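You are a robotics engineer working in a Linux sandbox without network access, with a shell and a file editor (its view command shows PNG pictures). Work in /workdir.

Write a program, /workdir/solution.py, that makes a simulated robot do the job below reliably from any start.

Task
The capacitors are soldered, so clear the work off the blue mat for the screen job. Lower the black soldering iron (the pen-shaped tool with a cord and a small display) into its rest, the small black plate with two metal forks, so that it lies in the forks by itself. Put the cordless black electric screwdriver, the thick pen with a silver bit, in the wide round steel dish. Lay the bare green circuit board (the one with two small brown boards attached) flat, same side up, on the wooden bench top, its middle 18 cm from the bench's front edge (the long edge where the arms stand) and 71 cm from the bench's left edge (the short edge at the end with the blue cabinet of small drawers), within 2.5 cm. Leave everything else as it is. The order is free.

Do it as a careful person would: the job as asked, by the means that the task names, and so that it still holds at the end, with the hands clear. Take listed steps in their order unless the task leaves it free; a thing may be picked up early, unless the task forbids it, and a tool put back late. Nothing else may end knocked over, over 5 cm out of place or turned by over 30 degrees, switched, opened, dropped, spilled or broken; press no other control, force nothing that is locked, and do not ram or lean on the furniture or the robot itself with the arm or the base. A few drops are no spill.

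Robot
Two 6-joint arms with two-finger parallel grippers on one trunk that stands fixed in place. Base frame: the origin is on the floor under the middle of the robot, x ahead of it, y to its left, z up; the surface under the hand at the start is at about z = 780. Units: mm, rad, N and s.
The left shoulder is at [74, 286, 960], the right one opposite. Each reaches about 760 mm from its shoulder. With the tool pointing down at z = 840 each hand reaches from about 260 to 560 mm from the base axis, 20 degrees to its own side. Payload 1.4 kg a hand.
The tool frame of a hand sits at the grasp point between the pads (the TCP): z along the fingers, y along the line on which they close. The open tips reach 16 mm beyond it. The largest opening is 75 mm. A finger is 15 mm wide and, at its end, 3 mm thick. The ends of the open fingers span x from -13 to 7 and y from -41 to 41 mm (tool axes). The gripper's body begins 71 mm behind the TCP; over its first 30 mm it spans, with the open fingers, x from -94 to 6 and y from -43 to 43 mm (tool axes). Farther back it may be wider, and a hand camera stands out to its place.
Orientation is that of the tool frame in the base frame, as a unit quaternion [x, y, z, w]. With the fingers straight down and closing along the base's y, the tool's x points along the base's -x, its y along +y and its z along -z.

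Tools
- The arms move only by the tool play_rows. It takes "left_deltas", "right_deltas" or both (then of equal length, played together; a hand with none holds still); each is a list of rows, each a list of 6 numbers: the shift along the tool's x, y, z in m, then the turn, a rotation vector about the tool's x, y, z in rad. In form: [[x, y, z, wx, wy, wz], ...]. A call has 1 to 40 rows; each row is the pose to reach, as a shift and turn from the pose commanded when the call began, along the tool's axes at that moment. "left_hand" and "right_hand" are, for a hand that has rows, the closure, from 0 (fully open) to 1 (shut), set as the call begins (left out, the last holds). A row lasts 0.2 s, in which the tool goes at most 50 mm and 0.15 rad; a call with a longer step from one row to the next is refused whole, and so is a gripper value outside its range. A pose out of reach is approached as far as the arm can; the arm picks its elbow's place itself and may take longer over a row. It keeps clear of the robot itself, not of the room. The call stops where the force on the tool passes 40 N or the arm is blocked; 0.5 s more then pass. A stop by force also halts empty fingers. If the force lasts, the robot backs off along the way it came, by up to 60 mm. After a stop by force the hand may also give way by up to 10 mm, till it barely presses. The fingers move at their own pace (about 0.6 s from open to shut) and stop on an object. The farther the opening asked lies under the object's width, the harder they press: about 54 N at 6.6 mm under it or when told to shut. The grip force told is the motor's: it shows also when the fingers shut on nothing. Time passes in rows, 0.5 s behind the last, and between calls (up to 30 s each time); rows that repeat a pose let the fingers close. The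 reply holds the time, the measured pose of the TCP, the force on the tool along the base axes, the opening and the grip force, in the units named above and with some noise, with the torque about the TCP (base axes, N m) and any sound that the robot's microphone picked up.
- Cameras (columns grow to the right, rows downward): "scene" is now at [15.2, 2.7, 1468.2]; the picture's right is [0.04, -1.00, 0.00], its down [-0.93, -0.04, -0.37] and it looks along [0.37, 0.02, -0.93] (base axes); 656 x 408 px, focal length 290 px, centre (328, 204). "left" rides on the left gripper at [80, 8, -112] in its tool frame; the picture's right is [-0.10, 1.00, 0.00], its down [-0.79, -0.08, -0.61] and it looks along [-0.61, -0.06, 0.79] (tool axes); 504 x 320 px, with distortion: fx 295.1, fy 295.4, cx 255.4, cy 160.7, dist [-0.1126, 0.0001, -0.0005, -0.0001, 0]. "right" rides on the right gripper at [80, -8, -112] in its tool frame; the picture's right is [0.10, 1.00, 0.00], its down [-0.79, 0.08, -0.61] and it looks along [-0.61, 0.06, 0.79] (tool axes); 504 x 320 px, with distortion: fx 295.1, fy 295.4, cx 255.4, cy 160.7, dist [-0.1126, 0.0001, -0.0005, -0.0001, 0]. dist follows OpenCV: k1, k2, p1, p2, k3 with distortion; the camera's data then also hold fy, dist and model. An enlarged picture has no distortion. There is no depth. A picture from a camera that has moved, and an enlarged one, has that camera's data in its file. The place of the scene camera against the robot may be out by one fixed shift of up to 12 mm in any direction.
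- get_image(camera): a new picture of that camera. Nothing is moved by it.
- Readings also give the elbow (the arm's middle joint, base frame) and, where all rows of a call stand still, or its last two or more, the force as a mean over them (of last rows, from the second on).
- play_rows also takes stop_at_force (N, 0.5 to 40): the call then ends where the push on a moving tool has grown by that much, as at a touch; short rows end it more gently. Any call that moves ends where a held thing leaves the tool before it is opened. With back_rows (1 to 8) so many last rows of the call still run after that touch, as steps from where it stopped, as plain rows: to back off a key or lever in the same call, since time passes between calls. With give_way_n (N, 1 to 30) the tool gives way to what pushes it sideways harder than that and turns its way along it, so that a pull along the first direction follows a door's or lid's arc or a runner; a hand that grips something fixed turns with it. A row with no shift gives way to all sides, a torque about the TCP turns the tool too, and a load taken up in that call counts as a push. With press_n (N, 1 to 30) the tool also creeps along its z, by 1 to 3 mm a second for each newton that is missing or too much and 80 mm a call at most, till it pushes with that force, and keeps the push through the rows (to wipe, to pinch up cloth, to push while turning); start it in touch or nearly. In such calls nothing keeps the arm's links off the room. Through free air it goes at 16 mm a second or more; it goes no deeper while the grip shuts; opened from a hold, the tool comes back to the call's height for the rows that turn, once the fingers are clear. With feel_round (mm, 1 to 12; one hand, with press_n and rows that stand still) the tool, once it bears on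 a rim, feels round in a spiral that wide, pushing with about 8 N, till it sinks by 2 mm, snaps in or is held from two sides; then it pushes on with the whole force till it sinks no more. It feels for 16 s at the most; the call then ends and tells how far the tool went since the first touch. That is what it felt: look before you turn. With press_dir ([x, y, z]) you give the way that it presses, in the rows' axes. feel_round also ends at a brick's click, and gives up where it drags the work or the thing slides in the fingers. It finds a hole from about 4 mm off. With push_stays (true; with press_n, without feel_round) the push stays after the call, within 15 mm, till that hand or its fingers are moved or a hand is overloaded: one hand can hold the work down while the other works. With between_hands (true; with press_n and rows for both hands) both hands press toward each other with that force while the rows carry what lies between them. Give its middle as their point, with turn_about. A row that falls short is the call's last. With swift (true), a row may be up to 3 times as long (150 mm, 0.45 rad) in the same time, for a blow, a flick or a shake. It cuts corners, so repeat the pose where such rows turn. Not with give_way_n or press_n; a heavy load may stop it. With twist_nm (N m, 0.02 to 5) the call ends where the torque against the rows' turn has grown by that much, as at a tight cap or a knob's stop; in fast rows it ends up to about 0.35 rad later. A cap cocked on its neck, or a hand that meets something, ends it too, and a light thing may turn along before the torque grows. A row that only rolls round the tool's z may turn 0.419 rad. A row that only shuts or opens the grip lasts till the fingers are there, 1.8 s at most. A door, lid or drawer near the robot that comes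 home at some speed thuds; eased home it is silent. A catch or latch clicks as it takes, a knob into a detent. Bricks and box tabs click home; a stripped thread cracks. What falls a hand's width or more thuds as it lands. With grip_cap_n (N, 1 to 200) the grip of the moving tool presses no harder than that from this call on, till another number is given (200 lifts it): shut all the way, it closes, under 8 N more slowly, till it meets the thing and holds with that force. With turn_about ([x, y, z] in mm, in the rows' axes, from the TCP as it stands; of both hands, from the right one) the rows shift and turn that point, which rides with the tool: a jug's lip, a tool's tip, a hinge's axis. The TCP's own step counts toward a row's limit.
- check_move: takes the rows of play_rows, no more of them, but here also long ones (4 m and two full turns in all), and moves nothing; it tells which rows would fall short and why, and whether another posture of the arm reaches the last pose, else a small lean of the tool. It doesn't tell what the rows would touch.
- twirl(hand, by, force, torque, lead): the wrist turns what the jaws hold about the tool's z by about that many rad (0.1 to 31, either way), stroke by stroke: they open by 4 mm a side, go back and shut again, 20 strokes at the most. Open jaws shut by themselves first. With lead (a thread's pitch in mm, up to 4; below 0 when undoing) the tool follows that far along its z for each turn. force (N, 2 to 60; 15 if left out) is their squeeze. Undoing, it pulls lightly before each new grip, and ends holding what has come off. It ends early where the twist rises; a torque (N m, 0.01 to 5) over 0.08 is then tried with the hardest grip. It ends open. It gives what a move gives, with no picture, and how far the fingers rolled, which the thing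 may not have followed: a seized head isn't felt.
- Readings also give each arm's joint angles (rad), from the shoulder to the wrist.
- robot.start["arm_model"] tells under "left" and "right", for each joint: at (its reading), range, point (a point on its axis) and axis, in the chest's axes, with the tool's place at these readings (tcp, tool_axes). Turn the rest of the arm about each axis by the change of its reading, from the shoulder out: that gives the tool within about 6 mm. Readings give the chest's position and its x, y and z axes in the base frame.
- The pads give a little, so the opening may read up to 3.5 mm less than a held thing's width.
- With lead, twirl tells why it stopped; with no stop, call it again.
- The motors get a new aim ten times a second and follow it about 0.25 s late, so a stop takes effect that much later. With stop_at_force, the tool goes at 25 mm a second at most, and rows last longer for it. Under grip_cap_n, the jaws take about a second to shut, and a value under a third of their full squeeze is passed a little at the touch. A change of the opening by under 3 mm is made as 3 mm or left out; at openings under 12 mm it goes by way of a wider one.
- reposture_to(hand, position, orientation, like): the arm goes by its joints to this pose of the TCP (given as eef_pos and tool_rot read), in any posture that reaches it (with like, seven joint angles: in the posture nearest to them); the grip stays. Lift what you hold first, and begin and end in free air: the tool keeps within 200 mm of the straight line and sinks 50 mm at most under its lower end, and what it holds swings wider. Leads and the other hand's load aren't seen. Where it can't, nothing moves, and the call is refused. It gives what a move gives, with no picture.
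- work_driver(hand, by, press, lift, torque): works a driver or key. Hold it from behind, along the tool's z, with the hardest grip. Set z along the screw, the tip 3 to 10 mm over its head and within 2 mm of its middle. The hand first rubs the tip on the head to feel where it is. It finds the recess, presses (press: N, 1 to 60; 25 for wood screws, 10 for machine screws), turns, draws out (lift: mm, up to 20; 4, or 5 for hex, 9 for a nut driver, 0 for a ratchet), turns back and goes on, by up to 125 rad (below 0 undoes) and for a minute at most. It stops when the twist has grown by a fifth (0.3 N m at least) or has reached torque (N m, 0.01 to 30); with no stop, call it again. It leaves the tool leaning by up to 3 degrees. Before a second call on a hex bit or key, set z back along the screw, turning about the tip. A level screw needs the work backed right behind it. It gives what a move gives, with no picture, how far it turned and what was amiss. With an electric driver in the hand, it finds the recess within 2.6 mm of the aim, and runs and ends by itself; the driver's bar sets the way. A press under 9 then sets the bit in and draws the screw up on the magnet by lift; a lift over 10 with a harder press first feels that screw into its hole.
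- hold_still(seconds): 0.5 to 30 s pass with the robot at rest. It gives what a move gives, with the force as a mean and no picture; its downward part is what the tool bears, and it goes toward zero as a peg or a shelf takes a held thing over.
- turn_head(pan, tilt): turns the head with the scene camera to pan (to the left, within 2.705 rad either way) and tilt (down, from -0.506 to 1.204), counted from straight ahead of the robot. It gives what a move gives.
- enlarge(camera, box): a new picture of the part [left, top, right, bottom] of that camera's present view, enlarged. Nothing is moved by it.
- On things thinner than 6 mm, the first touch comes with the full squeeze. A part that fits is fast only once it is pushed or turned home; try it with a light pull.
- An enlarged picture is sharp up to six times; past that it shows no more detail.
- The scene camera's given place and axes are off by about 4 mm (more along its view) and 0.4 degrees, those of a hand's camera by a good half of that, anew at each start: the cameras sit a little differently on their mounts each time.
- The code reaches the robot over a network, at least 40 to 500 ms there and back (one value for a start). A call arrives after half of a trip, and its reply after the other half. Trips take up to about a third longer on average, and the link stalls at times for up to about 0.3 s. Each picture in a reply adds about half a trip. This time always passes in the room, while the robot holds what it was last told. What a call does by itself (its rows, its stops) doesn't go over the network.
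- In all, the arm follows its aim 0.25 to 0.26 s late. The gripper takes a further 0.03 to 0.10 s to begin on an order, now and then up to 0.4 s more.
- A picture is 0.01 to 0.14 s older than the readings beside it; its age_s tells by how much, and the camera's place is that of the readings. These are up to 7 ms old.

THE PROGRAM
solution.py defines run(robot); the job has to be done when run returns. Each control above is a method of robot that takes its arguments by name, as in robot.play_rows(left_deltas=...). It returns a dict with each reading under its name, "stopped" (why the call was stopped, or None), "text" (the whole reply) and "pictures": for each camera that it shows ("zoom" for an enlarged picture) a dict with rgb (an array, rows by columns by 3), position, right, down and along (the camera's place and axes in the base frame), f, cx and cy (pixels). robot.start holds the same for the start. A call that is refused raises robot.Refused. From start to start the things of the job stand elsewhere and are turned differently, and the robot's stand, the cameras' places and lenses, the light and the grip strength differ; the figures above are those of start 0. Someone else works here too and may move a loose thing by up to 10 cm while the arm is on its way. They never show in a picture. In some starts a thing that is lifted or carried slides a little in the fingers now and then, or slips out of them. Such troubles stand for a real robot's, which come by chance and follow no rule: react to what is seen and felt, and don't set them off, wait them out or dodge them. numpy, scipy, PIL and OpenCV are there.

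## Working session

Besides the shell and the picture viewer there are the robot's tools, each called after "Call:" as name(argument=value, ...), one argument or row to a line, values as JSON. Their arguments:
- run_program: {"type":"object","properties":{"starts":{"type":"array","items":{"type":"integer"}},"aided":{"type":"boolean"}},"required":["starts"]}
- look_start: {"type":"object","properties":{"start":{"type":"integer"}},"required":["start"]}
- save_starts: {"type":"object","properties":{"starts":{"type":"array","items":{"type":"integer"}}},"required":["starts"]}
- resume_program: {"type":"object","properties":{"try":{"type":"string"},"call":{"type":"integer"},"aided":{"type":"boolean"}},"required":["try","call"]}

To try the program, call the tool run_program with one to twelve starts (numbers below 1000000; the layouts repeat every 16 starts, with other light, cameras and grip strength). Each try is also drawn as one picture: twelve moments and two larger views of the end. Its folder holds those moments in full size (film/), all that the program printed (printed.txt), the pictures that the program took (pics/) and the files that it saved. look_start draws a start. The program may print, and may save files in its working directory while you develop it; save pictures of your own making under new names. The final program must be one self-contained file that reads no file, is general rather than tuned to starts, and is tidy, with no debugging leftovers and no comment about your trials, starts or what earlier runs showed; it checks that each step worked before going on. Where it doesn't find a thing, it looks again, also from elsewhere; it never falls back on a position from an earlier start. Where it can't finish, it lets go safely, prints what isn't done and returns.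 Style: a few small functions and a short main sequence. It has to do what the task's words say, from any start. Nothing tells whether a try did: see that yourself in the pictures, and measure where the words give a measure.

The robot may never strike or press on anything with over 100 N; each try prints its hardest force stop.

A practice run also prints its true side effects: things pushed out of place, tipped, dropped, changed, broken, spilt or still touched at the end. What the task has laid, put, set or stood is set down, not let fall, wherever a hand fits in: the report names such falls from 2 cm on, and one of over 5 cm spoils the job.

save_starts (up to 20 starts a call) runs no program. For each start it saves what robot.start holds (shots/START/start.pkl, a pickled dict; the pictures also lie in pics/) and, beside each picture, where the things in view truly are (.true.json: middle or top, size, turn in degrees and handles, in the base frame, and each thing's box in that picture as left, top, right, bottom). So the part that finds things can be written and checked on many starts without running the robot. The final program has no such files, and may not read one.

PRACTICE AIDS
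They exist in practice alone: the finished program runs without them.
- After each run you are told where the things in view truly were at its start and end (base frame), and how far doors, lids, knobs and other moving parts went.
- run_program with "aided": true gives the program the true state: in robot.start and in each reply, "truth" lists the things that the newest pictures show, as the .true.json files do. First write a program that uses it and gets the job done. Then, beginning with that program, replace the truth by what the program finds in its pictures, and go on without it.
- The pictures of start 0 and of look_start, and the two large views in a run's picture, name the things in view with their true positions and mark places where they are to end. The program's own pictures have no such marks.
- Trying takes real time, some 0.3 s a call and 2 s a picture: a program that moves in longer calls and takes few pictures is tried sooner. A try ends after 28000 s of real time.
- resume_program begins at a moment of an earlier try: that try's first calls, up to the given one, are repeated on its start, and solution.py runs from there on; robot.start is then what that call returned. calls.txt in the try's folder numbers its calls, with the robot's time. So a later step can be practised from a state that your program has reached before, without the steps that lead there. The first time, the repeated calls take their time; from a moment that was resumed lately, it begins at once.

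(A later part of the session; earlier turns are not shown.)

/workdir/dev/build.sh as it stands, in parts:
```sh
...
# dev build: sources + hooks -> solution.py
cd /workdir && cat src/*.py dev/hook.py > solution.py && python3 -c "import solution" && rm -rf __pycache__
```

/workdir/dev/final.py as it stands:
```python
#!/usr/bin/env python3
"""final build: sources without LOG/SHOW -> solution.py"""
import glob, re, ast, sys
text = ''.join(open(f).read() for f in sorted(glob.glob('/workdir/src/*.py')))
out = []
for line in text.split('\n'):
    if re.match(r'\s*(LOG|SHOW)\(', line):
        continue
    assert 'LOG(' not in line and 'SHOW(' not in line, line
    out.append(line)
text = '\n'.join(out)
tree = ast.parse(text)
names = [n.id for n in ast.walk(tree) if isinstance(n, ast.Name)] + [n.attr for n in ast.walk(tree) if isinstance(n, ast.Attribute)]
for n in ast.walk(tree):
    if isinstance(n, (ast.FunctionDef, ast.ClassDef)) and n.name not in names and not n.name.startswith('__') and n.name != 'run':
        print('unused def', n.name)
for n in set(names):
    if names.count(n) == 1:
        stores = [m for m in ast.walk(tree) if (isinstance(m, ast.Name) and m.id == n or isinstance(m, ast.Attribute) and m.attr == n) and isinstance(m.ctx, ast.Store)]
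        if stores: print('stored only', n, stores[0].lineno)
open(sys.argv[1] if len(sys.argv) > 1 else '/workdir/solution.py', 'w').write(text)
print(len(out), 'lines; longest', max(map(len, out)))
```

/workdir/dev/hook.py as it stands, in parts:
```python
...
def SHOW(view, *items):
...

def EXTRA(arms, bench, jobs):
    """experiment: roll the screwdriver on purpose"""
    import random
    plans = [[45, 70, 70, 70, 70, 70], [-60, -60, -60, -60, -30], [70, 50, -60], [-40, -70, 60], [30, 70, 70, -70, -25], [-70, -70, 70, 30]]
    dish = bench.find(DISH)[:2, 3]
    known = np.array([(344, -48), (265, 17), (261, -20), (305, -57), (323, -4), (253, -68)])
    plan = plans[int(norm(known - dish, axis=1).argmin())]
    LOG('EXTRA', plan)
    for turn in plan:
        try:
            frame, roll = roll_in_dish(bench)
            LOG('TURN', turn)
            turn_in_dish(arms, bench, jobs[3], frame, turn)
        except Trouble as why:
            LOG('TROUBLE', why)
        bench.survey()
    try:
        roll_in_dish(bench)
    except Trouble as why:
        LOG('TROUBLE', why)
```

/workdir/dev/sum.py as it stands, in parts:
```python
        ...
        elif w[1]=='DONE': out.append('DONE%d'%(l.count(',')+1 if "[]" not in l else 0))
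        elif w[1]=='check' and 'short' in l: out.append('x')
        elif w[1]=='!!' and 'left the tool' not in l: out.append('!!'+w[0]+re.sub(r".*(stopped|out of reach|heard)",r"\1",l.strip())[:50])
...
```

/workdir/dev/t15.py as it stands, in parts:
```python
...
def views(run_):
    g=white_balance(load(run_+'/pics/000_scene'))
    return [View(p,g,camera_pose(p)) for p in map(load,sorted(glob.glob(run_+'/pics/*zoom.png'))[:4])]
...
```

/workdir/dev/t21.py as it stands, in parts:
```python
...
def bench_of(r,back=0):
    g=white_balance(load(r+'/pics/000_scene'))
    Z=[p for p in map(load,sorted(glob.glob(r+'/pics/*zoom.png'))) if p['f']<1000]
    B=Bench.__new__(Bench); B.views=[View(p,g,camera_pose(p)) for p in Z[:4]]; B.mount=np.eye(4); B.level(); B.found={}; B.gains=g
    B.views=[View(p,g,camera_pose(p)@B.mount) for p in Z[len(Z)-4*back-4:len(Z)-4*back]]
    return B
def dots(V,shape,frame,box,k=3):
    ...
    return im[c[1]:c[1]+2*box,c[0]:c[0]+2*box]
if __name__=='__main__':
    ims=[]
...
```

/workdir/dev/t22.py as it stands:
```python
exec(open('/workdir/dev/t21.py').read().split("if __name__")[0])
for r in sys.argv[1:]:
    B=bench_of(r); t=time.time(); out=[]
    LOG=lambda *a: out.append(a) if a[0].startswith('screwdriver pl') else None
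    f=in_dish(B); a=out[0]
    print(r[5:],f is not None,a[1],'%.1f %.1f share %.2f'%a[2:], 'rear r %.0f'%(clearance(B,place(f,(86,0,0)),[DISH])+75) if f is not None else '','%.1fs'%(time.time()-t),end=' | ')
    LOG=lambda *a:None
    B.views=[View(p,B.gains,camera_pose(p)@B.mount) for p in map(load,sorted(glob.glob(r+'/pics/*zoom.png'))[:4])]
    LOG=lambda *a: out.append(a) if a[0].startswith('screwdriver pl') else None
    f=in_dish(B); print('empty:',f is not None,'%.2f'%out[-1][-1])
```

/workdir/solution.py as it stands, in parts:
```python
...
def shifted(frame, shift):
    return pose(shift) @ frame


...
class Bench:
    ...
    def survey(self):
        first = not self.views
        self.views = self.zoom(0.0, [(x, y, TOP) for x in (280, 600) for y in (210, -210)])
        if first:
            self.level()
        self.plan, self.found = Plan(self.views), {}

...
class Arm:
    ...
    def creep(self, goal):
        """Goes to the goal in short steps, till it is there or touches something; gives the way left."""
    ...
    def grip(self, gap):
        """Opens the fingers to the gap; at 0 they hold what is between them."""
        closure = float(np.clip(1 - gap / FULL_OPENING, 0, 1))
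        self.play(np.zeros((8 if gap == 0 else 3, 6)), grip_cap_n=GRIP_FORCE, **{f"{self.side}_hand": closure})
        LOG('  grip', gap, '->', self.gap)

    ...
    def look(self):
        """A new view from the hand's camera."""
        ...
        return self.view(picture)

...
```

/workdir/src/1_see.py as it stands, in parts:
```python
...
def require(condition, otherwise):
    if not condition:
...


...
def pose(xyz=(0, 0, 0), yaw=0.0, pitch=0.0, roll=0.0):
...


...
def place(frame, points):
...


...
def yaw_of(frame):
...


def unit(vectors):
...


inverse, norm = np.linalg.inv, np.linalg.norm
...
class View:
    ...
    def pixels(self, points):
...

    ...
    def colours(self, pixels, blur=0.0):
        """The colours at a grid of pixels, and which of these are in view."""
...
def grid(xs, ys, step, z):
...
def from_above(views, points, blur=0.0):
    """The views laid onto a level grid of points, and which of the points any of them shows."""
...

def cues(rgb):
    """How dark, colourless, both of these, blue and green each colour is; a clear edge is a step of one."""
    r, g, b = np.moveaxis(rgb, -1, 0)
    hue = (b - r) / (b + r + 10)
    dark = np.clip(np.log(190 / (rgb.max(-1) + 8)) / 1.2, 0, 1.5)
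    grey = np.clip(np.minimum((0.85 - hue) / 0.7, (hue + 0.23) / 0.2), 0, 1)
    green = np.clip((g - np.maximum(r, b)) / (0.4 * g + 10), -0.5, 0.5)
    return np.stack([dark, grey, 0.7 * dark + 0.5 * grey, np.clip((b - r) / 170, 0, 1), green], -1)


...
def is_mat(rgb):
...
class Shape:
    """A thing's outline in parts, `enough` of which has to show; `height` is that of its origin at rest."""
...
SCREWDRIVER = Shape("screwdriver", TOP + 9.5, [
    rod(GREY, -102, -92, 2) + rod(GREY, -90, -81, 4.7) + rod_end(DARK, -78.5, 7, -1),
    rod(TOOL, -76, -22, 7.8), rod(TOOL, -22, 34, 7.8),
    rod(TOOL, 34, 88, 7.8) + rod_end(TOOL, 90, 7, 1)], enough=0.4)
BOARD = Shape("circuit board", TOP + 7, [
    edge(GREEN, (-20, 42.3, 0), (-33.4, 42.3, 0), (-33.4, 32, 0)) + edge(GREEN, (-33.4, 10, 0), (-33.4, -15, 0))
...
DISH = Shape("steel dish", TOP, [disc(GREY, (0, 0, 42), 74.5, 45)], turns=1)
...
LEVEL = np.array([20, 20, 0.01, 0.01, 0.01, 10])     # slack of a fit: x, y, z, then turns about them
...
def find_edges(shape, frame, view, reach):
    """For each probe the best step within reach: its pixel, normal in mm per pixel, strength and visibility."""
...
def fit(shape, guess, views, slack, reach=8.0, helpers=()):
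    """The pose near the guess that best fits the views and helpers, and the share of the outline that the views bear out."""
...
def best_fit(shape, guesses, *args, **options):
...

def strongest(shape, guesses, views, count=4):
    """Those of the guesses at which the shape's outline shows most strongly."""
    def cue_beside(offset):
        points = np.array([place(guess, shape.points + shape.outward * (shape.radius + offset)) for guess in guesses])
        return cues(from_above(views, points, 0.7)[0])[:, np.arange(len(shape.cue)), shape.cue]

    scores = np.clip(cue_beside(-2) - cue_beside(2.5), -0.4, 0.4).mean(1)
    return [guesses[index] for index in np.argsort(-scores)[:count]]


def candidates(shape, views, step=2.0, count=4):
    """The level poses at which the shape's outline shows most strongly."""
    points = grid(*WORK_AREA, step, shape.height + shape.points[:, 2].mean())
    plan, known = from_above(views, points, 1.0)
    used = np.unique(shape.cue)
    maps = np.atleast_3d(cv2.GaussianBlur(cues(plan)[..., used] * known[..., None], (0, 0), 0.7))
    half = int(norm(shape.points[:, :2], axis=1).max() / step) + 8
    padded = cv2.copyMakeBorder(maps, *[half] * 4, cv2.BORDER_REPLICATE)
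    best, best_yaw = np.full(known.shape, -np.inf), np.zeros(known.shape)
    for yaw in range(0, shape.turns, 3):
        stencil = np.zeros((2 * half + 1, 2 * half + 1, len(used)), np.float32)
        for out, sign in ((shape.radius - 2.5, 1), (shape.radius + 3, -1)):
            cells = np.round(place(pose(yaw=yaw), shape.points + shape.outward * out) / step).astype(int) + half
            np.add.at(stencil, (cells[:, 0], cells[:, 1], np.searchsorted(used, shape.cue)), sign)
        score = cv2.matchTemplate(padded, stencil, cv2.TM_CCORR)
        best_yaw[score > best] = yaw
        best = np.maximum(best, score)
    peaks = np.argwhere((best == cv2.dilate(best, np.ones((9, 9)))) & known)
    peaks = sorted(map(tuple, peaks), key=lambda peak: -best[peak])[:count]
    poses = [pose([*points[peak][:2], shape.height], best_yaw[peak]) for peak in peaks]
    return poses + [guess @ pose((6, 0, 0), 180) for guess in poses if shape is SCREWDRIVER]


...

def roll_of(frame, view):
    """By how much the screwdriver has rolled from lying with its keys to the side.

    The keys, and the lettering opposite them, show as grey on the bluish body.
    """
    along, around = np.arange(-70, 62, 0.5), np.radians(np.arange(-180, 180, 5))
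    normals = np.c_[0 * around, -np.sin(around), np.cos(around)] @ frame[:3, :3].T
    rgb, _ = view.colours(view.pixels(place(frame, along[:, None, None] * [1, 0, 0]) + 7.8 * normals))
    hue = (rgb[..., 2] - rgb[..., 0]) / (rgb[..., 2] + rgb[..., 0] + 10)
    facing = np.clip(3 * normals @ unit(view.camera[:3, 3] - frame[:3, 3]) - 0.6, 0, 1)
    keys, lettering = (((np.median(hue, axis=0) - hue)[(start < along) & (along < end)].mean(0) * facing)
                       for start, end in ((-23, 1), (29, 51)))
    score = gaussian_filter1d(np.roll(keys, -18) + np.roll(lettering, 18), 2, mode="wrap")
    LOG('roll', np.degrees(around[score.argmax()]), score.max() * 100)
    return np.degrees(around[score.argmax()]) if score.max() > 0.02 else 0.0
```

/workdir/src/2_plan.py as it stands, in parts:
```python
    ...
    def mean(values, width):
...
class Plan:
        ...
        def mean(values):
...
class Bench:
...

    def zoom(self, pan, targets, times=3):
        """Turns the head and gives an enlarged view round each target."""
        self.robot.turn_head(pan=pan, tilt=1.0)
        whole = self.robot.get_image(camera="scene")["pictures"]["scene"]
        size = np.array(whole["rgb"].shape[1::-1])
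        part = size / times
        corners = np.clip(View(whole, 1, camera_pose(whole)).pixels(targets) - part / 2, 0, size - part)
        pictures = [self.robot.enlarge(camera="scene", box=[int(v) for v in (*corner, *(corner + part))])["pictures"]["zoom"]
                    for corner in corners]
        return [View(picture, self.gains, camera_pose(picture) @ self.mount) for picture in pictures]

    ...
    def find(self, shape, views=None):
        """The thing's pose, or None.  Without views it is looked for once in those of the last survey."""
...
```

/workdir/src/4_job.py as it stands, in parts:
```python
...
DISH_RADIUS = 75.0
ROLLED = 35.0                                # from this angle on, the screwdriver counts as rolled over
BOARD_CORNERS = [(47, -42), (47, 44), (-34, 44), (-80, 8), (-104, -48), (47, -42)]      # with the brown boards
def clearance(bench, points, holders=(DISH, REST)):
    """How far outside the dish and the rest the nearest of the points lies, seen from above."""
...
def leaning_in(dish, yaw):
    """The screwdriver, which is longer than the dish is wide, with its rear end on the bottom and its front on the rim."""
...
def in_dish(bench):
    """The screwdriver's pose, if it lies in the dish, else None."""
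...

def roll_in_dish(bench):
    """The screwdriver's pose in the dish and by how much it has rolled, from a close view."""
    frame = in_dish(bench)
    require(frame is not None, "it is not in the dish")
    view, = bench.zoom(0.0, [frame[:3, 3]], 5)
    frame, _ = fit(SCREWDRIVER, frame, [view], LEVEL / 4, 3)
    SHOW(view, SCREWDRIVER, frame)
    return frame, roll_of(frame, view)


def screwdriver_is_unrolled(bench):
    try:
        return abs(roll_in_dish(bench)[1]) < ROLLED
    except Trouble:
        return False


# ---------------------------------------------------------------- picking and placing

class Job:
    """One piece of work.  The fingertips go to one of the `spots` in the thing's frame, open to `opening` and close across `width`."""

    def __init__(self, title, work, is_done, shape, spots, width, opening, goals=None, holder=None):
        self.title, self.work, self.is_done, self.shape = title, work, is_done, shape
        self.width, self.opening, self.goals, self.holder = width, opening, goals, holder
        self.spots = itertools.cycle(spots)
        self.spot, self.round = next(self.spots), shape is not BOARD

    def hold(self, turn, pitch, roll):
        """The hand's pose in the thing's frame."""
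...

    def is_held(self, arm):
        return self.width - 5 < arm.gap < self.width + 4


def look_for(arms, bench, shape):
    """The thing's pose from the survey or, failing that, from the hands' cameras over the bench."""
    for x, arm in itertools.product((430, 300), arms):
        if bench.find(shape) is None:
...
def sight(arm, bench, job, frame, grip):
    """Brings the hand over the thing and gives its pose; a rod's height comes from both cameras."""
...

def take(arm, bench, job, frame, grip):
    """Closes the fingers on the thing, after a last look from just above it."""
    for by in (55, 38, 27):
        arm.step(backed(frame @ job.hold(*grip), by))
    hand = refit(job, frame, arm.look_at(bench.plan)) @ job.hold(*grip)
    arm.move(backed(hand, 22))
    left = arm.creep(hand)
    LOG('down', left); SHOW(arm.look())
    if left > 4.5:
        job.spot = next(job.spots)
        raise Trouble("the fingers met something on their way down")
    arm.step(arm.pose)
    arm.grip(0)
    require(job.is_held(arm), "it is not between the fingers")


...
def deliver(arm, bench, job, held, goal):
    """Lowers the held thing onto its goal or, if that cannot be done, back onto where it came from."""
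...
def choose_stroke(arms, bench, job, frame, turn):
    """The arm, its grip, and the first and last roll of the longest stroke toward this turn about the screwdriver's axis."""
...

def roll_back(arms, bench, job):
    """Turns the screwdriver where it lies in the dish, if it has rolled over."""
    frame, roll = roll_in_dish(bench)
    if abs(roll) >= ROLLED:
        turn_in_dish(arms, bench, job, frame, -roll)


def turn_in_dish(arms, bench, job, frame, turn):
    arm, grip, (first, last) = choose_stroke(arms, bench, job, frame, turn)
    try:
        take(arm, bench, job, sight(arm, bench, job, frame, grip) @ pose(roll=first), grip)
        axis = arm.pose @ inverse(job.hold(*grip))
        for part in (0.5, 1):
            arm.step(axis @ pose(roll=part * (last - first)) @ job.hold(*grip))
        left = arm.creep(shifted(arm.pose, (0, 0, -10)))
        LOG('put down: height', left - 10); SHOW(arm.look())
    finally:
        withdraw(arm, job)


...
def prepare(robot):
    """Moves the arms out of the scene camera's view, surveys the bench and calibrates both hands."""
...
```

```bash
cd /workdir && for s in 7 32 33 35; do grep -a "electric screwdriver" runs/015_start$s/log.txt | tail -1 | cut -c1-200; done; cat > dev/t23.py <<'EOF'
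exec(open('/workdir/dev/t21.py').read().split("if __name__")[0])
def unwrap(frame,view):
    along, around = np.arange(-100, 100, 0.25), np.radians(np.arange(-100, 101, 2.5))
    normals = np.c_[0 * around, -np.sin(around), np.cos(around)] @ frame[:3, :3].T
    rgb, _ = view.colours(view.pixels(place(frame, along[:, None, None] * [1, 0, 0]) + 7.8 * normals))
    return rgb.transpose(1,0,2)
ims=[]
for r in sys.argv[1:]:
    B=bench_of(r); f=in_dish(B)
    view=max(B.views,key=lambda v:find_edges(SCREWDRIVER,f,v,2.5)[3].mean())
    s=place(inverse(f),view.camera[:3,3]); print(r,'camera at',np.degrees(np.arctan2(-s[1],s[2])))
    im=(unwrap(f,view)*2.2).clip(0,255).astype(np.uint8)[:,:,::-1].copy()
    cv2.putText(im,r[5:],(3,14),0,.5,(0,0,255),1); ims.append(im)
cv2.imwrite('v/a.png',cv2.resize(np.vstack(ims),None,fx=1.5,fy=1.5))
EOF
python3 dev/t23.py runs/015_start{7,32,33,35,28,38} runs/014_start9 runs/010_start6
```

```text
284   TRUTH {'electric screwdriver': ([273.0, 15.0, 822.0], -121.0, 116)}
366   TRUTH {'electric screwdriver': ([361.0, -24.0, 821.0], -143.0, 117)}
245   TRUTH {'electric screwdriver': ([285.0, 33.0, 820.0], -134.0, 119)}
287   TRUTH {'electric screwdriver': ([338.0, 19.0, 821.0], -136.0, 146)}
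runs/015_start7 camera at 16.55934681788206
runs/015_start32 camera at 17.543480972630455
runs/015_start33 camera at 12.521467881114829
runs/015_start35 camera at 15.851192288389091
runs/015_start28 camera at 18.92140564279354
runs/015_start38 camera at 19.173261419894853
runs/014_start9 camera at 12.605162520072797
runs/010_start6 camera at 22.214632614032173
```

View /workdir/v/a.png

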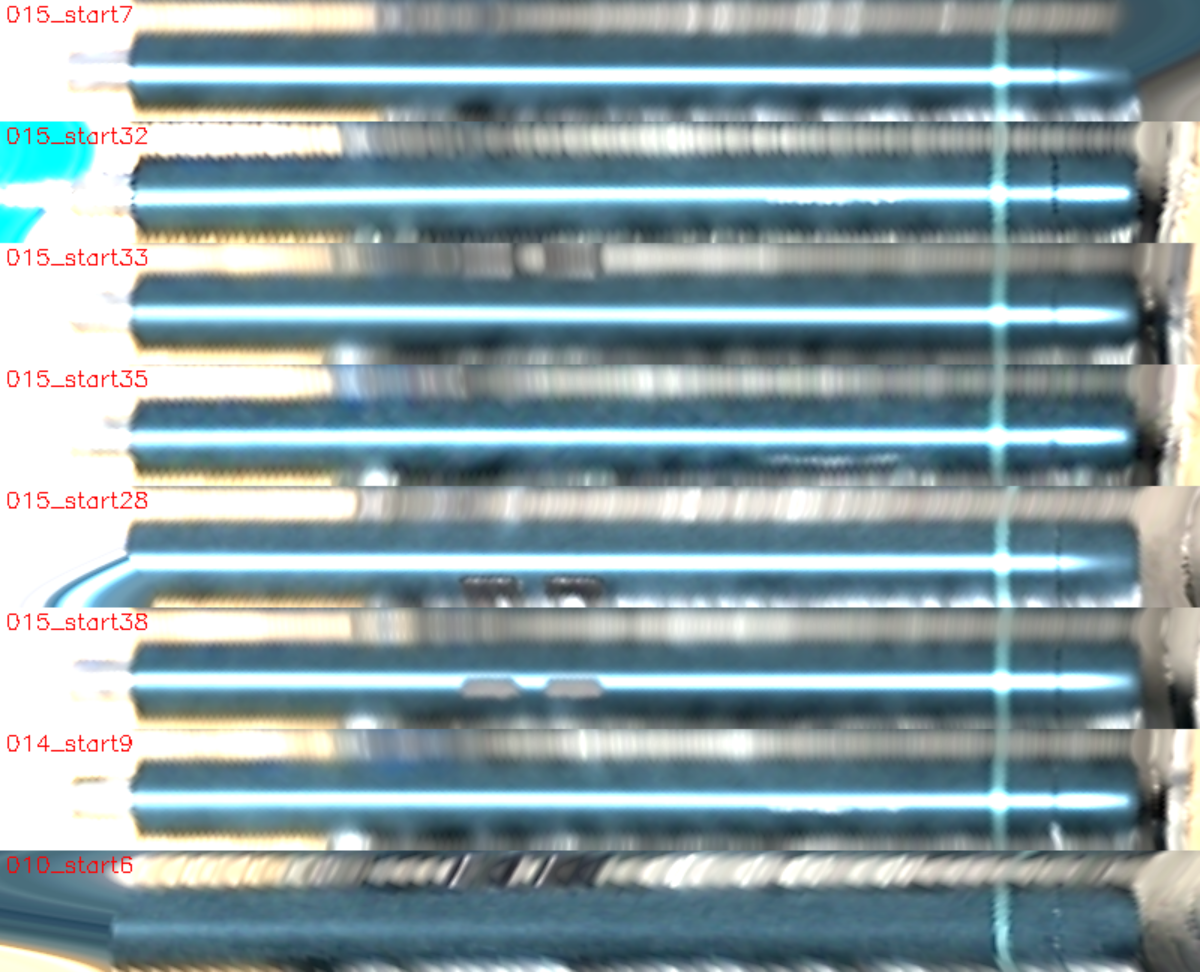

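```bash
cd /workdir && cat > dev/t24.py <<'EOF'
exec(open('/workdir/dev/t21.py').read().split("if __name__")[0])
import re
def keys(frame, views):
    along, around = np.arange(-70, 62, 0.5), np.radians(np.arange(-180, 180, 5))
    normals = np.c_[0 * around, -np.sin(around), np.cos(around)] @ frame[:3, :3].T
    rgb, _ = from_above(views, place(frame, along[:, None, None] * [1, 0, 0]) + 7.8 * normals)
    hue = (rgb[..., 2] - rgb[..., 0]) / (rgb[..., 2] + rgb[..., 0] + 10)
    facing = np.clip(3 * normals @ unit(views[0].camera[:3, 3] - frame[:3, 3]) - 0.6, 0, 1)
    k = (np.median(hue, axis=0) - hue)[(-23 < along) & (along < 1)].mean(0) * facing
    s = gaussian_filter1d(k, 2, mode="wrap")
    return np.degrees(around[s.argmax()]), s.max()*100, facing[np.abs(np.degrees(around)-60).argmin()]
for r in sys.argv[1:]:
    try:
        B=bench_of(r); f=in_dish(B)
    except Exception as e: print(r,e); continue
    t=re.findall(r"'electric screwdriver': \(\[([^\]]*)\], ([-\d.]+), (\d+)\)",open(r+'/log.txt').read())[-1]
    print(r[5:],t,'keys %.0f s %.1f facing %.2f'%keys(f,B.views) if f is not None else None,flush=True)
EOF
(python3 dev/t24.py runs/013_* runs/015_* runs/010_start6 > v/o1.txt &  python3 dev/t24.py runs/014_* runs/012_* > v/o2.txt; wait); cat v/o1.txt v/o2.txt
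```

```text
013_start10 ('279.0, -25.0, 821.0', '-120.0', '12') keys 65 s 10.4 facing 1.00
013_start13 ('283.0, -61.0, 820.0', '-150.0', '12') keys 65 s 10.4 facing 1.00
013_start2 ('276.0, -35.0, 821.0', '-120.0', '13') keys 60 s 13.9 facing 1.00
013_start4 ('263.0, 42.0, 821.0', '-120.0', '12') None
013_start5 ('334.0, 85.0, 821.0', '-135.0', '12') keys 65 s 10.4 facing 1.00
013_start8 ('268.0, -53.0, 821.0', '-120.0', '13') keys 65 s 11.0 facing 1.00
015_start28 ('264.0, -35.0, 822.0', '-119.0', '13') keys 65 s 11.9 facing 1.00
015_start32 ('361.0, -24.0, 821.0', '-143.0', '117') keys -45 s 0.1 facing 1.00
015_start33 ('285.0, 33.0, 820.0', '-134.0', '119') keys -40 s 1.7 facing 1.00
015_start35 ('338.0, 19.0, 821.0', '-136.0', '146') keys 20 s 0.1 facing 1.00
015_start38 ('328.0, -38.0, 821.0', '-134.0', '32') keys 40 s 15.2 facing 1.00
015_start7 ('273.0, 15.0, 822.0', '-121.0', '116') keys -15 s 0.2 facing 1.00
010_start6 ('298.0, -32.0, 820.0', '-72.0', '118') keys 25 s 0.0 facing 1.00
014_start11 ('282.0, 32.0, 821.0', '-120.0', '13') keys 65 s 11.1 facing 1.00
014_start12 ('273.0, -37.0, 822.0', '-120.0', '13') keys 65 s 13.0 facing 1.00
014_start14 ('284.0, 26.0, 821.0', '-135.0', '13') keys 60 s 10.3 facing 1.00
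014_start15 ('304.0, -17.0, 821.0', '-135.0', '12') keys 60 s 11.0 facing 1.00
014_start16 ('362.0, -28.0, 821.0', '-135.0', '12') keys 65 s 12.3 facing 1.00
014_start17 ('282.0, 45.0, 821.0', '-120.0', '13') keys 60 s 11.4 facing 1.00
014_start22 ('329.0, -38.0, 821.0', '-135.0', '32') keys 35 s 15.6 facing 1.00
014_start3 ('346.0, 13.0, 821.0', '-135.0', '34') keys 35 s 15.1 facing 1.00
014_start7 ('278.0, 6.0, 821.0', '-121.0', '13') keys 65 s 11.1 facing 1.00
014_start9 ('301.0, 34.0, 821.0', '-136.0', '119') keys 10 s 0.0 facing 1.00
012_start10 ('552.0, -74.0, 790.0', '-135.0', '0') None
012_start13 ('279.0, -54.0, 821.0', '-134.0', '12') keys 65 s 12.9 facing 1.00
012_start2 ('552.0, -74.0, 790.0', '-135.0', '0') None
012_start5 ('552.0, -24.0, 790.0', '-135.0', '0') None
012_start6 ('324.0, -39.0, 821.0', '-135.0', '12') keys 65 s 12.7 facing 1.00
012_start8 ('552.0, -24.0, 790.0', '-135.0', '0') None
```

```bash
cd /workdir && python3 dev/sum.py runs/013_start4; tail -8 runs/013_start4/log.txt | cut -c1-200; cat > dev/t25.py <<'EOF'
exec(open('/workdir/dev/t21.py').read().split("if __name__")[0])
LOG=print
B=bench_of(sys.argv[1]); f=in_dish(B); dish=B.find(DISH)
shifts = [pose((along, aside, 0)) for along in (-14, -7, 0, 7) for aside in range(-18, 19, 3)]
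guesses = [leaning_in(dish, yaw) @ shift for yaw in range(0, 360, 2) for shift in shifts]
G=strongest(SCREWDRIVER, guesses, B.views)
R=[fit(SCREWDRIVER,g,B.views,LEVEL,5) for g in G]
for g,(f,s) in zip(G,R): print(g[:3,3],yaw_of(g),f[:3,3],yaw_of(f),s,clearance(B, place(f, (86, 0, 0)), [DISH]))
cv2.imwrite('v/a.png',dots(B.views,SCREWDRIVER,max(R,key=lambda x:x[1])[0],330,2))
EOF
python3 dev/t25.py runs/013_start4
```

```text
013_start4 
   17 L0.36/0/22/0>-55 fit.87 0/19/0 fit.95 dn0.7 hand[-0,1,-1,-0,0,0].95 put0.06 DONE1 
   68 R0.36/180/10/-8>-90 fit.76 180/13/-8 fit.73 dn-1.2 holder.67 hand[0,0,-1,0,-1,-0].62 put3.10 DONE2 x x 
   117 R0.36/180/19/0>-119 fit.67 x x 
   125 R0.36/180/19/0>-119 fit.69 dn2.4 holder.67 hand[0,0,-2,-0,-2,0].72 put3.14 DONE3
160     step [ 150. -500. 1000.] miss [-0.2 -0.5  3.4 -1.1 -0.1  0. ] gap 27.80 
166 find circuit board [365.6 186.3 787. ] -54.40 0.94
166 find iron's rest [ 414.8 -175.5  780. ] 89.93 0.76
166 iron placed? [ 61.   -2.7 -32.  -11.   -2.5 -32. ] 0.72
166 find steel dish [252.4  12.2 780. ] 1.49 0.93
166 screwdriver placed? [270.4  37.4 816.1] -119.57 -14.12 0.81
166 DONE ['circuit board', 'soldering iron', 'screwdriver']
166 real time 435.11 cpu 40.97
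mat [627.6   44.23 782.16] [ 0.05 -0.44] 0.846842105263158
find steel dish [252.45  12.25 780.  ] 2.4286458853985526 0.9259259259259259
screwdriver placed? [254.38  35.37 818.66] -119.41191825819155 -14.999242419299028 0.26907480471863543
[263.22  48.92 822.99] -120.00000000000001 [263.51  51.62 823.66] -119.42481526922157 0.18335027100271 -30.584427664324828
[259.84  43.06 821.18] -120.00000000000001 [257.62  41.15 820.44] -119.38844818578966 0.2235871991072852 -18.814162763783713
[256.46  37.2  819.37] -120.00000000000001 [254.38  35.37 818.66] -119.41191825819155 0.26907480471863543 -12.267702471688288
[255.59  37.33 819.37] -117.99999999999999 [254.33  35.33 818.74] -119.39676669164483 0.26907480471863543 -12.208970234397228
```

View /workdir/v/a.png

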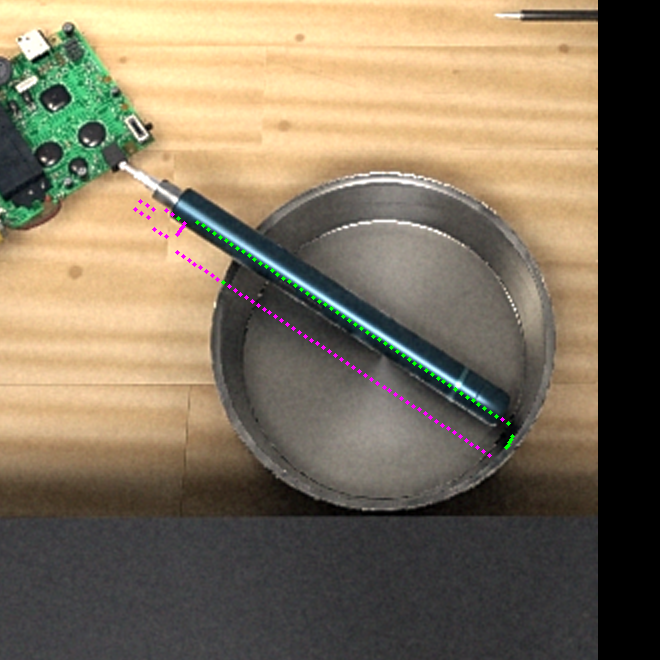

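```bash
cd /workdir && cat > dev/t26.py <<'EOF'
exec(open('/workdir/dev/t21.py').read().split("if __name__")[0])
shifts = [pose((along, aside, 0)) for along in (-14, -7, 0, 7) for aside in range(-18, 19, 3)]
for r in sys.argv[1:]:
    B=bench_of(r); dish=B.find(DISH); shape=SCREWDRIVER
    guesses = np.array([leaning_in(dish, yaw) @ shift for yaw in range(0, 360, 2) for shift in shifts])
    def cue_beside(offset):
        points = np.array([place(guess, shape.points + shape.outward * (shape.radius + offset)) for guess in guesses])
        return cues(from_above(B.views, points, 0.7)[0])[:, np.arange(len(shape.cue)), shape.cue]
    d=cue_beside(-2) - cue_beside(2.5); out=[]
    cache={}
    def F(i):
        if i not in cache: cache[i]=fit(shape,guesses[i],B.views,LEVEL,5)[1]
        return cache[i]
    for c in (0.4,0.2,0.12):
        s=np.clip(d,-c,c).mean(1); o=np.argsort(-s)[:6]
        out.append(' '.join('%2d'%(100*F(i)) for i in o))
    print('%-12s'%r[5:],' | '.join(out),flush=True)
EOF
(python3 dev/t26.py runs/013_* runs/015_* runs/010_start6 > v/o1.txt &  python3 dev/t26.py runs/014_* runs/012_start{13,6,2} > v/o2.txt; wait); cat v/o1.txt v/o2.txt
```

```text
013_start10  55 72 75 54 18 75 | 72 55 54 75 18 17 | 72 55 18 17 14 14
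013_start13  85 85 63 63 85 29 | 63 85 63 85 85 29 | 63 63 85 85 85 63
013_start2   77 78 60 71 19 18 | 60 77 78 71 19 18 | 60 77 78 71 19 18
013_start4   18 22 26 26 18 79 | 26 18 22 26 18 18 | 26 18 18 22 26 18
013_start5   67 63 68 70 55 55 | 63 67 68 55 55 70 | 63 68 15 67 55 19
013_start8   78 57 53 57 18 18 | 18 18 17 28 28 78 | 18 18 17 28 15 15
015_start28  91 90 53 49 18 49 | 91 90 53 49 49 91 | 91 53 90 49 91 49
015_start32  72 73 90 89 73 73 | 72 73 90 89 73 90 | 72 73 90 89 73 90
015_start33  81 58 79 80 25 58 | 81 58 80 79 25 58 | 81 58 79 80 25 58
015_start35  79 79 79 66 69 82 | 79 79 79 66 82 69 | 79 79 79 66 82 69
015_start38  58 72 72 58 21 54 | 58 72 72 58 21 54 | 58 72 72 58 21 54
015_start7   74 76 60 21 76 51 | 76 74 76 60 21 51 | 21 76 76 74 18 60
010_start6   78 80 60 30 30 78 | 78 80 60 30 30 60 | 78 80 60 30  9 30
014_start11  77 21 21 77 49 17 | 21 21 77 17 18 49 | 21 21 13 18 13 17
014_start12  92 59 92 92 37 92 | 92 92 37 18 92 59 | 92 18 37 92 18 17
014_start14  81 58 83 60 83 56 | 81 60 58 83 83 56 | 81 60 58 83 83 56
014_start15  56 86 86 56 25 85 | 86 85 56 56 56 29 | 86 85 56 56 56 29
014_start16  78 55 78 48 23 47 | 78 55 78 48 78 55 | 78 55 48 78 55 78
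014_start17  85 57 85 55 85 85 | 85 57 85 55 85 85 | 85 57 85 55 85 85
014_start22  71 57 57 43 71 57 | 57 57 71 71 71 57 | 57 71 57 71 43 43
014_start3   67 67 60 19 60 60 | 67 67 60 60 64 60 | 67 67 60 64 60 64
014_start7   80 53 80 21 53 54 | 53 80 21 54 18 53 | 21 18 13 18 14 53
014_start9   76 82 58 27 25 23 | 76 58 82 27 25 24 | 58 76 82 27 25 23
012_start13  60 60 81 81 81 80 | 60 81 80 60 28 81 | 60 80 28 81 60 81
012_start6   76 62 61 76 74 75 | 62 74 75 48 76 61 | 62 74 75 48 58 58
012_start2    7  4  3  7  3  5 |  0  0  0  0  2  2 |  0  0  0  0  0  0
```

```bash
cd /workdir && cat > dev/t26.py <<'EOF'
exec(open('/workdir/dev/t21.py').read().split("if __name__")[0])
shifts = [pose((along, aside, 0)) for along in (-14, -7, 0, 7) for aside in range(-20, 21, 4)]
for r in sys.argv[1:]:
    B=bench_of(r); dish=B.find(DISH); shape=SCREWDRIVER
    guesses = np.array([leaning_in(dish, yaw) @ shift for yaw in range(0, 360, 3) for shift in shifts])
    body=grid((-76,89),(-6,7),4,0).reshape(-1,3)
    rgb=from_above(B.views,np.array([place(g,body) for g in guesses]),0.7)[0]
    hue=(rgb[...,2]-rgb[...,0])/(rgb[...,2]+rgb[...,0]+10)
    out=[]; cache={}
    def F(i):
        if i not in cache: cache[i]=fit(shape,guesses[i],B.views,LEVEL,7)[1]
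        return cache[i]
    for s in (np.clip(hue,0,.15).mean(1)/.15,(np.clip(hue,0,.15)*~is_mat(rgb)).mean(1)/.15):
        o=np.argsort(-s)[:4]
        out.append('%.2f: '%s[o[0]]+' '.join('%2d'%(100*F(i)) for i in o))
    print('%-12s'%r[5:],' | '.join(out),flush=True)
EOF
(python3 dev/t26.py runs/013_* runs/015_* runs/010_start6 > v/o1.txt &  python3 dev/t26.py runs/014_* runs/012_start{13,6,2,5} > v/o2.txt; wait); cat v/o1.txt v/o2.txt
```

```text
013_start10  0.84: 75 75 75 75 | 0.83: 75 75 75 75
013_start13  0.85: 86 85 86 85 | 0.85: 86 85 86 85
013_start2   0.94: 78 78 52 60 | 0.79: 78 78 77 52
013_start4   0.82: 82 82 80 37 | 0.78: 82 37 82 61
013_start5   0.97: 72 67 55 55 | 0.97: 72 67 55 55
013_start8   0.86: 80 79 80 80 | 0.85: 80 79 80 80
015_start28  0.85: 90 90 49 91 | 0.85: 90 90 49 91
015_start32  0.91: 90 90 90 90 | 0.91: 90 90 90 90
015_start33  0.94: 72 80 57 25 | 0.94: 72 80 57 25
015_start35  0.83: 80 79 78 80 | 0.81: 79 78 80 79
015_start38  0.88: 72 72 72 72 | 0.88: 72 72 72 72
015_start7   0.93: 74 76 57 39 | 0.93: 74 76 57 39
010_start6   0.87: 78 78 80 80 | 0.87: 78 78 80 80
014_start11  0.90: 77 77 42 49 | 0.83: 77 77 42 49
014_start12  0.84: 92 92 92 92 | 0.83: 92 92 92 92
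014_start14  0.80: 81 83 79 81 | 0.80: 81 83 79 81
014_start15  0.84: 86 86 86 86 | 0.84: 86 86 86 86
014_start16  0.89: 78 78 63 78 | 0.89: 78 78 63 78
014_start17  0.74: 85 85 53 55 | 0.74: 85 85 53 55
014_start22  0.97: 71 71 71 57 | 0.97: 71 71 71 57
014_start3   0.96: 65 64 60 60 | 0.93: 65 60 64 67
014_start7   0.84: 80 79 79 80 | 0.84: 80 79 79 53
014_start9   0.91: 76 80 58 83 | 0.91: 76 80 58 83
012_start13  0.87: 78 78 81 81 | 0.86: 78 78 81 81
012_start6   0.89: 76 74 61 58 | 0.89: 76 74 61 58
012_start2   0.02:  1  1  1  1 | 0.02:  1  1  1  1
012_start5   0.04:  1  0  2  1 | 0.03:  5  4  5  6
```

```bash
cd /workdir && cp -r src src_v4 && python3 - <<'EOF'
import re
p='src/1_see.py'; s=open(p).read()
a=s.index('def strongest('); b=s.index('def candidates(')
s=s[:a]+s[b:]
a=s.index('def roll_of(')
s=s[:a]+'''def bluest(guesses, views, count=4):
    """Those of the guesses that best cover the screwdriver's bluish body."""
    body = grid((-76, 89), (-6, 7), 4, 0).reshape(-1, 3)
    rgb, _ = from_above(views, np.array([place(guess, body) for guess in guesses]), 0.7)
    return [guesses[index] for index in np.argsort(-np.clip(blueness(rgb), 0, 0.15).mean(1))[:count]]


def roll_of(frame, views):
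    """By how much the screwdriver has rolled, from where its grey keys show; a quarter turn if they have rolled out of sight."""
    along, rolls = np.arange(-70, 62, 0.5), np.arange(-180, 180, 5)
    around = np.radians(rolls + KEYS_FROM_TOP)
    normals = np.c_[0 * around, -np.sin(around), np.cos(around)] @ frame[:3, :3].T
    hue = blueness(from_above(views, place(frame, along[:, None, None] * [1, 0, 0]) + 7.8 * normals)[0])
    facing = np.clip(3 * normals @ unit(views[0].camera[:3, 3] - frame[:3, 3]) - 0.6, 0, 1)
    greyer = gaussian_filter1d((np.median(hue, axis=0) - hue)[(-23 < along) & (along < 1)].mean(0) * facing, 2, mode="wrap")
    LOG('roll', rolls[greyer.argmax()], greyer.max() * 100)
    if greyer.max() > 0.04:
        return rolls[greyer.argmax()]
    return 90 if facing[rolls == 0] > 0.8 else 0
'''
s=s.replace('''def cues(rgb):
    """How dark, colourless, both of these, blue and green each colour is; a clear edge is a step of one."""
    r, g, b = np.moveaxis(rgb, -1, 0)
    hue = (b - r) / (b + r + 10)
''','''def blueness(rgb):
    return (rgb[..., 2] - rgb[..., 0]) / (rgb[..., 2] + rgb[..., 0] + 10)


def cues(rgb):
    """How dark, colourless, both of these, blue and green each colour is; a clear edge is a step of one."""
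    r, g, b = np.moveaxis(rgb, -1, 0)
    hue = blueness(rgb)
''')
s=s.replace('''BOARD = Shape(''','''KEYS_FROM_TOP = 62.0               # the angle round the screwdriver at which its keys lie as it rests
BOARD = Shape(''')
s=s.replace('''return 90 if facing[rolls == 0] > 0.8 else 0''','''return 90 if facing[rolls == 0].max() > 0.8 else 0''')
open(p,'w').write(s)

p='src/2_plan.py'; s=open(p).read()
s=s.replace('def zoom(self, pan, targets, times=3):','def zoom(self, pan, targets):').replace('part = size / times','part = size / 3')
open(p,'w').write(s)

p='src/4_job.py'; s=open(p).read()
s=s.replace('ROLLED = 35.0 ','ROLLED = 45.0 ')
s=s.replace('''for aside in range(-18, 19, 3)]
    guesses = [leaning_in(dish, yaw) @ shift for yaw in range(0, 360, 2) for shift in shifts]
    frame, share = best_fit(SCREWDRIVER, strongest(SCREWDRIVER, guesses, bench.views), bench.views, LEVEL, 5)''','''for aside in range(-24, 25, 4)]
    guesses = [leaning_in(dish, yaw) @ shift for yaw in range(0, 360, 3) for shift in shifts]
    frame, share = best_fit(SCREWDRIVER, bluest(guesses, bench.views), bench.views, LEVEL, 7)''')
a=s.index('def roll_in_dish('); b=s.index('# ---------------------------------------------------------------- picking')
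s=s[:a]+'''def screwdriver_is_unrolled(bench):
    frame = in_dish(bench)
    return frame is not None and abs(roll_of(frame, bench.views)) < ROLLED


'''+s[b:]
a=s.index('def roll_back('); b=s.index('    arm, grip, (first, last)')
s=s[:a]+'''def roll_back(arms, bench, job):
    """Turns the screwdriver toward the right way up, where it lies in the dish."""
    frame = in_dish(bench)
    require(frame is not None, "it is not in the dish")
    turn = -roll_of(frame, bench.views)
'''+s[b:]
open(p,'w').write(s)
EOF
sed -n '/^def choose_stroke/,$p' src/4_job.py
```

```text
def choose_stroke(arms, bench, job, frame, turn):
    """The arm, its grip, and the first and last roll of the longest stroke toward this turn about the screwdriver's axis."""
    for most, pitch, middle, arm in itertools.product((70, 50, 30), (4, -5, 13, 22), (0, 12, -12), arms):
        rolls = middle + np.clip(turn, -most, most) * np.array([-0.5, 0.5])
        if all(can_work(arm, bench, frame @ pose(roll=roll) @ job.hold(180, pitch, 0), 0.16) for roll in rolls):
            LOG('stroke', arm.side, pitch, rolls)
            return arm, (180, pitch, 0), rolls
    raise Trouble("no hand reaches it")


def roll_back(arms, bench, job):
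    """Turns the screwdriver toward the right way up, where it lies in the dish."""
    frame = in_dish(bench)
    require(frame is not None, "it is not in the dish")
    turn = -roll_of(frame, bench.views)
    arm, grip, (first, last) = choose_stroke(arms, bench, job, frame, turn)
    try:
        take(arm, bench, job, sight(arm, bench, job, frame, grip) @ pose(roll=first), grip)
        axis = arm.pose @ inverse(job.hold(*grip))
        for part in (0.5, 1):
            arm.step(axis @ pose(roll=part * (last - first)) @ job.hold(*grip))
        left = arm.creep(shifted(arm.pose, (0, 0, -10)))
        LOG('put down: height', left - 10); SHOW(arm.look())
    finally:
        withdraw(arm, job)


# ---------------------------------------------------------------- the main sequence

TRIES = 7


def list_jobs():
    return [Job("lay the circuit board on the bench", transfer, board_is_placed,
                BOARD, [(-17.4, y, 1) for y in (3, 12, -6)], 22, 37, board_goals),
            Job("lower the soldering iron into its rest", transfer, iron_is_placed,
                IRON, [(x, 0, -8.5) for x in (14, 27, 6)], 15, 28, iron_goals, REST),
            Job("put the screwdriver in the dish", transfer, screwdriver_is_placed,
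                SCREWDRIVER, [(x, 0, -6.5) for x in (10, 5, 25)], 16, 28, screwdriver_goals, DISH),
            Job("leave the screwdriver the right way up", roll_back, screwdriver_is_unrolled,
                SCREWDRIVER, [(x, 0, -9) for x in (12, 20)], 16, 32)]


def prepare(robot):
    """Moves the arms out of the scene camera's view, surveys the bench and calibrates both hands."""
    arms, bench = [Arm(robot, "right"), Arm(robot, "left")], Bench(robot)
    first = [(arm.view(robot.start["pictures"][arm.side]), arm.joints) for arm in arms]
    for arm in arms:
        arm.park()
        arm.find_fingers()
    bench.survey()
    for arm, (view, joints) in zip(arms, first):
        arm.locate(bench.plan, view, joints)
    return arms, bench


def run(robot):
    arms, bench = prepare(robot)
    jobs, done, tried = list_jobs(), [], []
    while job := next((job for job in jobs if job not in done and tried.count(job) < TRIES), None):
        tried.append(job)
        try:
            job.work(arms, bench, job)
            done.append(job)
        except Trouble as why:
            LOG('TROUBLE', why)
            print(f"Could not {job.title} yet: {why}.")
            if tried.count(job) == TRIES:
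                break
        bench.survey()
        done = [job for job in done if job.is_done(bench)]
        LOG('DONE', [job.shape.name for job in done])
    for job in jobs:
        if job not in done and not job.is_done(bench):
            print(f"Not done: {job.title}.")
    EXTRA(arms, bench, jobs)
```

```bash
cd /workdir && python3 - <<'EOF'
p='src/4_job.py'; s=open(p).read()
s=s.replace('''def screwdriver_is_unrolled(bench):
    frame = in_dish(bench)
    return frame is not None and abs(roll_of(frame, bench.views)) < ROLLED
''','''def screwdriver_is_unrolled(bench):
    frame = in_dish(bench)
    return frame is None or abs(roll_of(frame, bench.views)) < ROLLED
''')
s=s.replace('''    frame = in_dish(bench)
    require(frame is not None, "it is not in the dish")
    turn = -roll_of(frame, bench.views)
    arm, grip, (first, last) = choose_stroke(arms, bench, job, frame, turn)
''','''    frame = in_dish(bench)
    arm, grip, (first, last) = choose_stroke(arms, bench, job, frame, -roll_of(frame, bench.views))
''')
s=s.replace('''        left = arm.creep(shifted(arm.pose, (0, 0, -10)))
        LOG('put down: height', left - 10); SHOW(arm.look())
''','''        arm.creep(shifted(arm.pose, (0, 0, -10)))
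        SHOW(arm.look())
''')
s=s.replace('''        self.spot, self.round = next(self.spots), shape is not BOARD
''','''        self.spot, self.round = next(self.spots), shape is not BOARD
        self.tries, self.under_way = 0, False
''')
s=s.replace('''    def is_held(self, arm):
        return self.width - 5 < arm.gap < self.width + 4
''','''    def is_held(self, arm):
        return self.width - 5 < arm.gap < self.width + 4

    def is_due(self, bench):
        """A thing that was taken but not set down is taken again, even if it has fallen onto its place."""
        return self.tries < TRIES and (self.under_way or not self.is_done(bench))
''')
s=s.replace('''        take(arm, bench, job, frame, grip)
        deliver(arm, bench, job, inverse(job.hold(*grip[:2], 0)), goal)
''','''        take(arm, bench, job, frame, grip)
        job.under_way = True
        deliver(arm, bench, job, inverse(job.hold(*grip[:2], 0)), goal)
        job.under_way = False
''')
s=s.replace('''TRIES = 7


def list_jobs''','''def list_jobs''')
s=s.replace('''# ---------------------------------------------------------------- picking and placing

class Job''','''# ---------------------------------------------------------------- picking and placing

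TRIES = 7


class Job''')
a=s.index('def run(robot):')
s=s[:a]+'''def attempt(arms, bench, job):
    """Goes at the job once, then surveys the bench to see what has come of it."""
    job.tries += 1
    try:
        job.work(arms, bench, job)
    except Trouble as why:
        LOG('TROUBLE', why)
        print(f"Could not {job.title} yet: {why}.")
    bench.survey()


def run(robot):
    arms, bench = prepare(robot)
    jobs = list_jobs()
    while job := next((job for job in jobs if job.is_due(bench)), None):
        LOG('JOB', job.title)
        attempt(arms, bench, job)
    for job in jobs:
        if not job.is_done(bench):
            print(f"Not done: {job.title}.")
'''
open(p,'w').write(s)
p='dev/hook.py'; s=open(p).read()
s=s[:s.index('def EXTRA')].rstrip()+'\n'
open(p,'w').write(s)
open('dev/hook_roll.py','w').write('''

# experiment: roll the screwdriver on purpose first
_plan = None
_roll_of, _roll_back = roll_of, roll_back
TRIES = 10


def roll_of(frame, views):
    global _plan
    if _plan is None:
        _plan = [[70, 70], [-70, -70], [70, 70, 70], [-70, -70, -50]][int(abs(frame[0, 3] * 100)) % 4]
        LOG('PLAN', _plan)
    real = _roll_of(frame, views)
    return -_plan[0] if _plan else real


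def roll_back(arms, bench, job):
    _roll_back(arms, bench, job)
    if _plan:
        _plan.pop(0)
''')
p='dev/sum.py'; s=open(p).read()
s=s.replace("        elif w[1]=='check'","        elif w[1]=='JOB': out.append('\\n  ['+w[2]+']')\n        elif w[1]=='roll': out.append('roll%s/%s'%(w[2],w[3]))\n        elif w[1]=='check'").replace("c='\\n   '+w[0]","c=w[0]")
open(p,'w').write(s)
EOF
cat src/*.py dev/hook.py dev/hook_roll.py > solution.py && python3 -c "import solution" && rm -rf __pycache__; python3 dev/final.py /tmp/f.py; python3 dev/t22.py runs/013_start4 runs/015_start33; cat > dev/t24.py <<'EOF'
exec(open('/workdir/dev/t21.py').read().split("if __name__")[0])
for r in sys.argv[1:]:
    B=bench_of(r); f=in_dish(B); print(r,roll_of(f,B.views),screwdriver_is_unrolled(B))
EOF
python3 dev/t24.py runs/013_start4 runs/015_start{33,38,7}
```

```text
1026 lines; longest 164
013_start4 True [268.21  36.53 820.79] -119.3 -15.0 share 0.82 rear r 54 1.1s | empty: False 0.03
015_start33 True [285.12  45.44 819.98] -132.7 -15.0 share 0.80 rear r 57 1.1s | empty: False 0.01
runs/013_start4 0 True
runs/015_start33 90 False
runs/015_start38 -25 True
runs/015_start7 90 False
```

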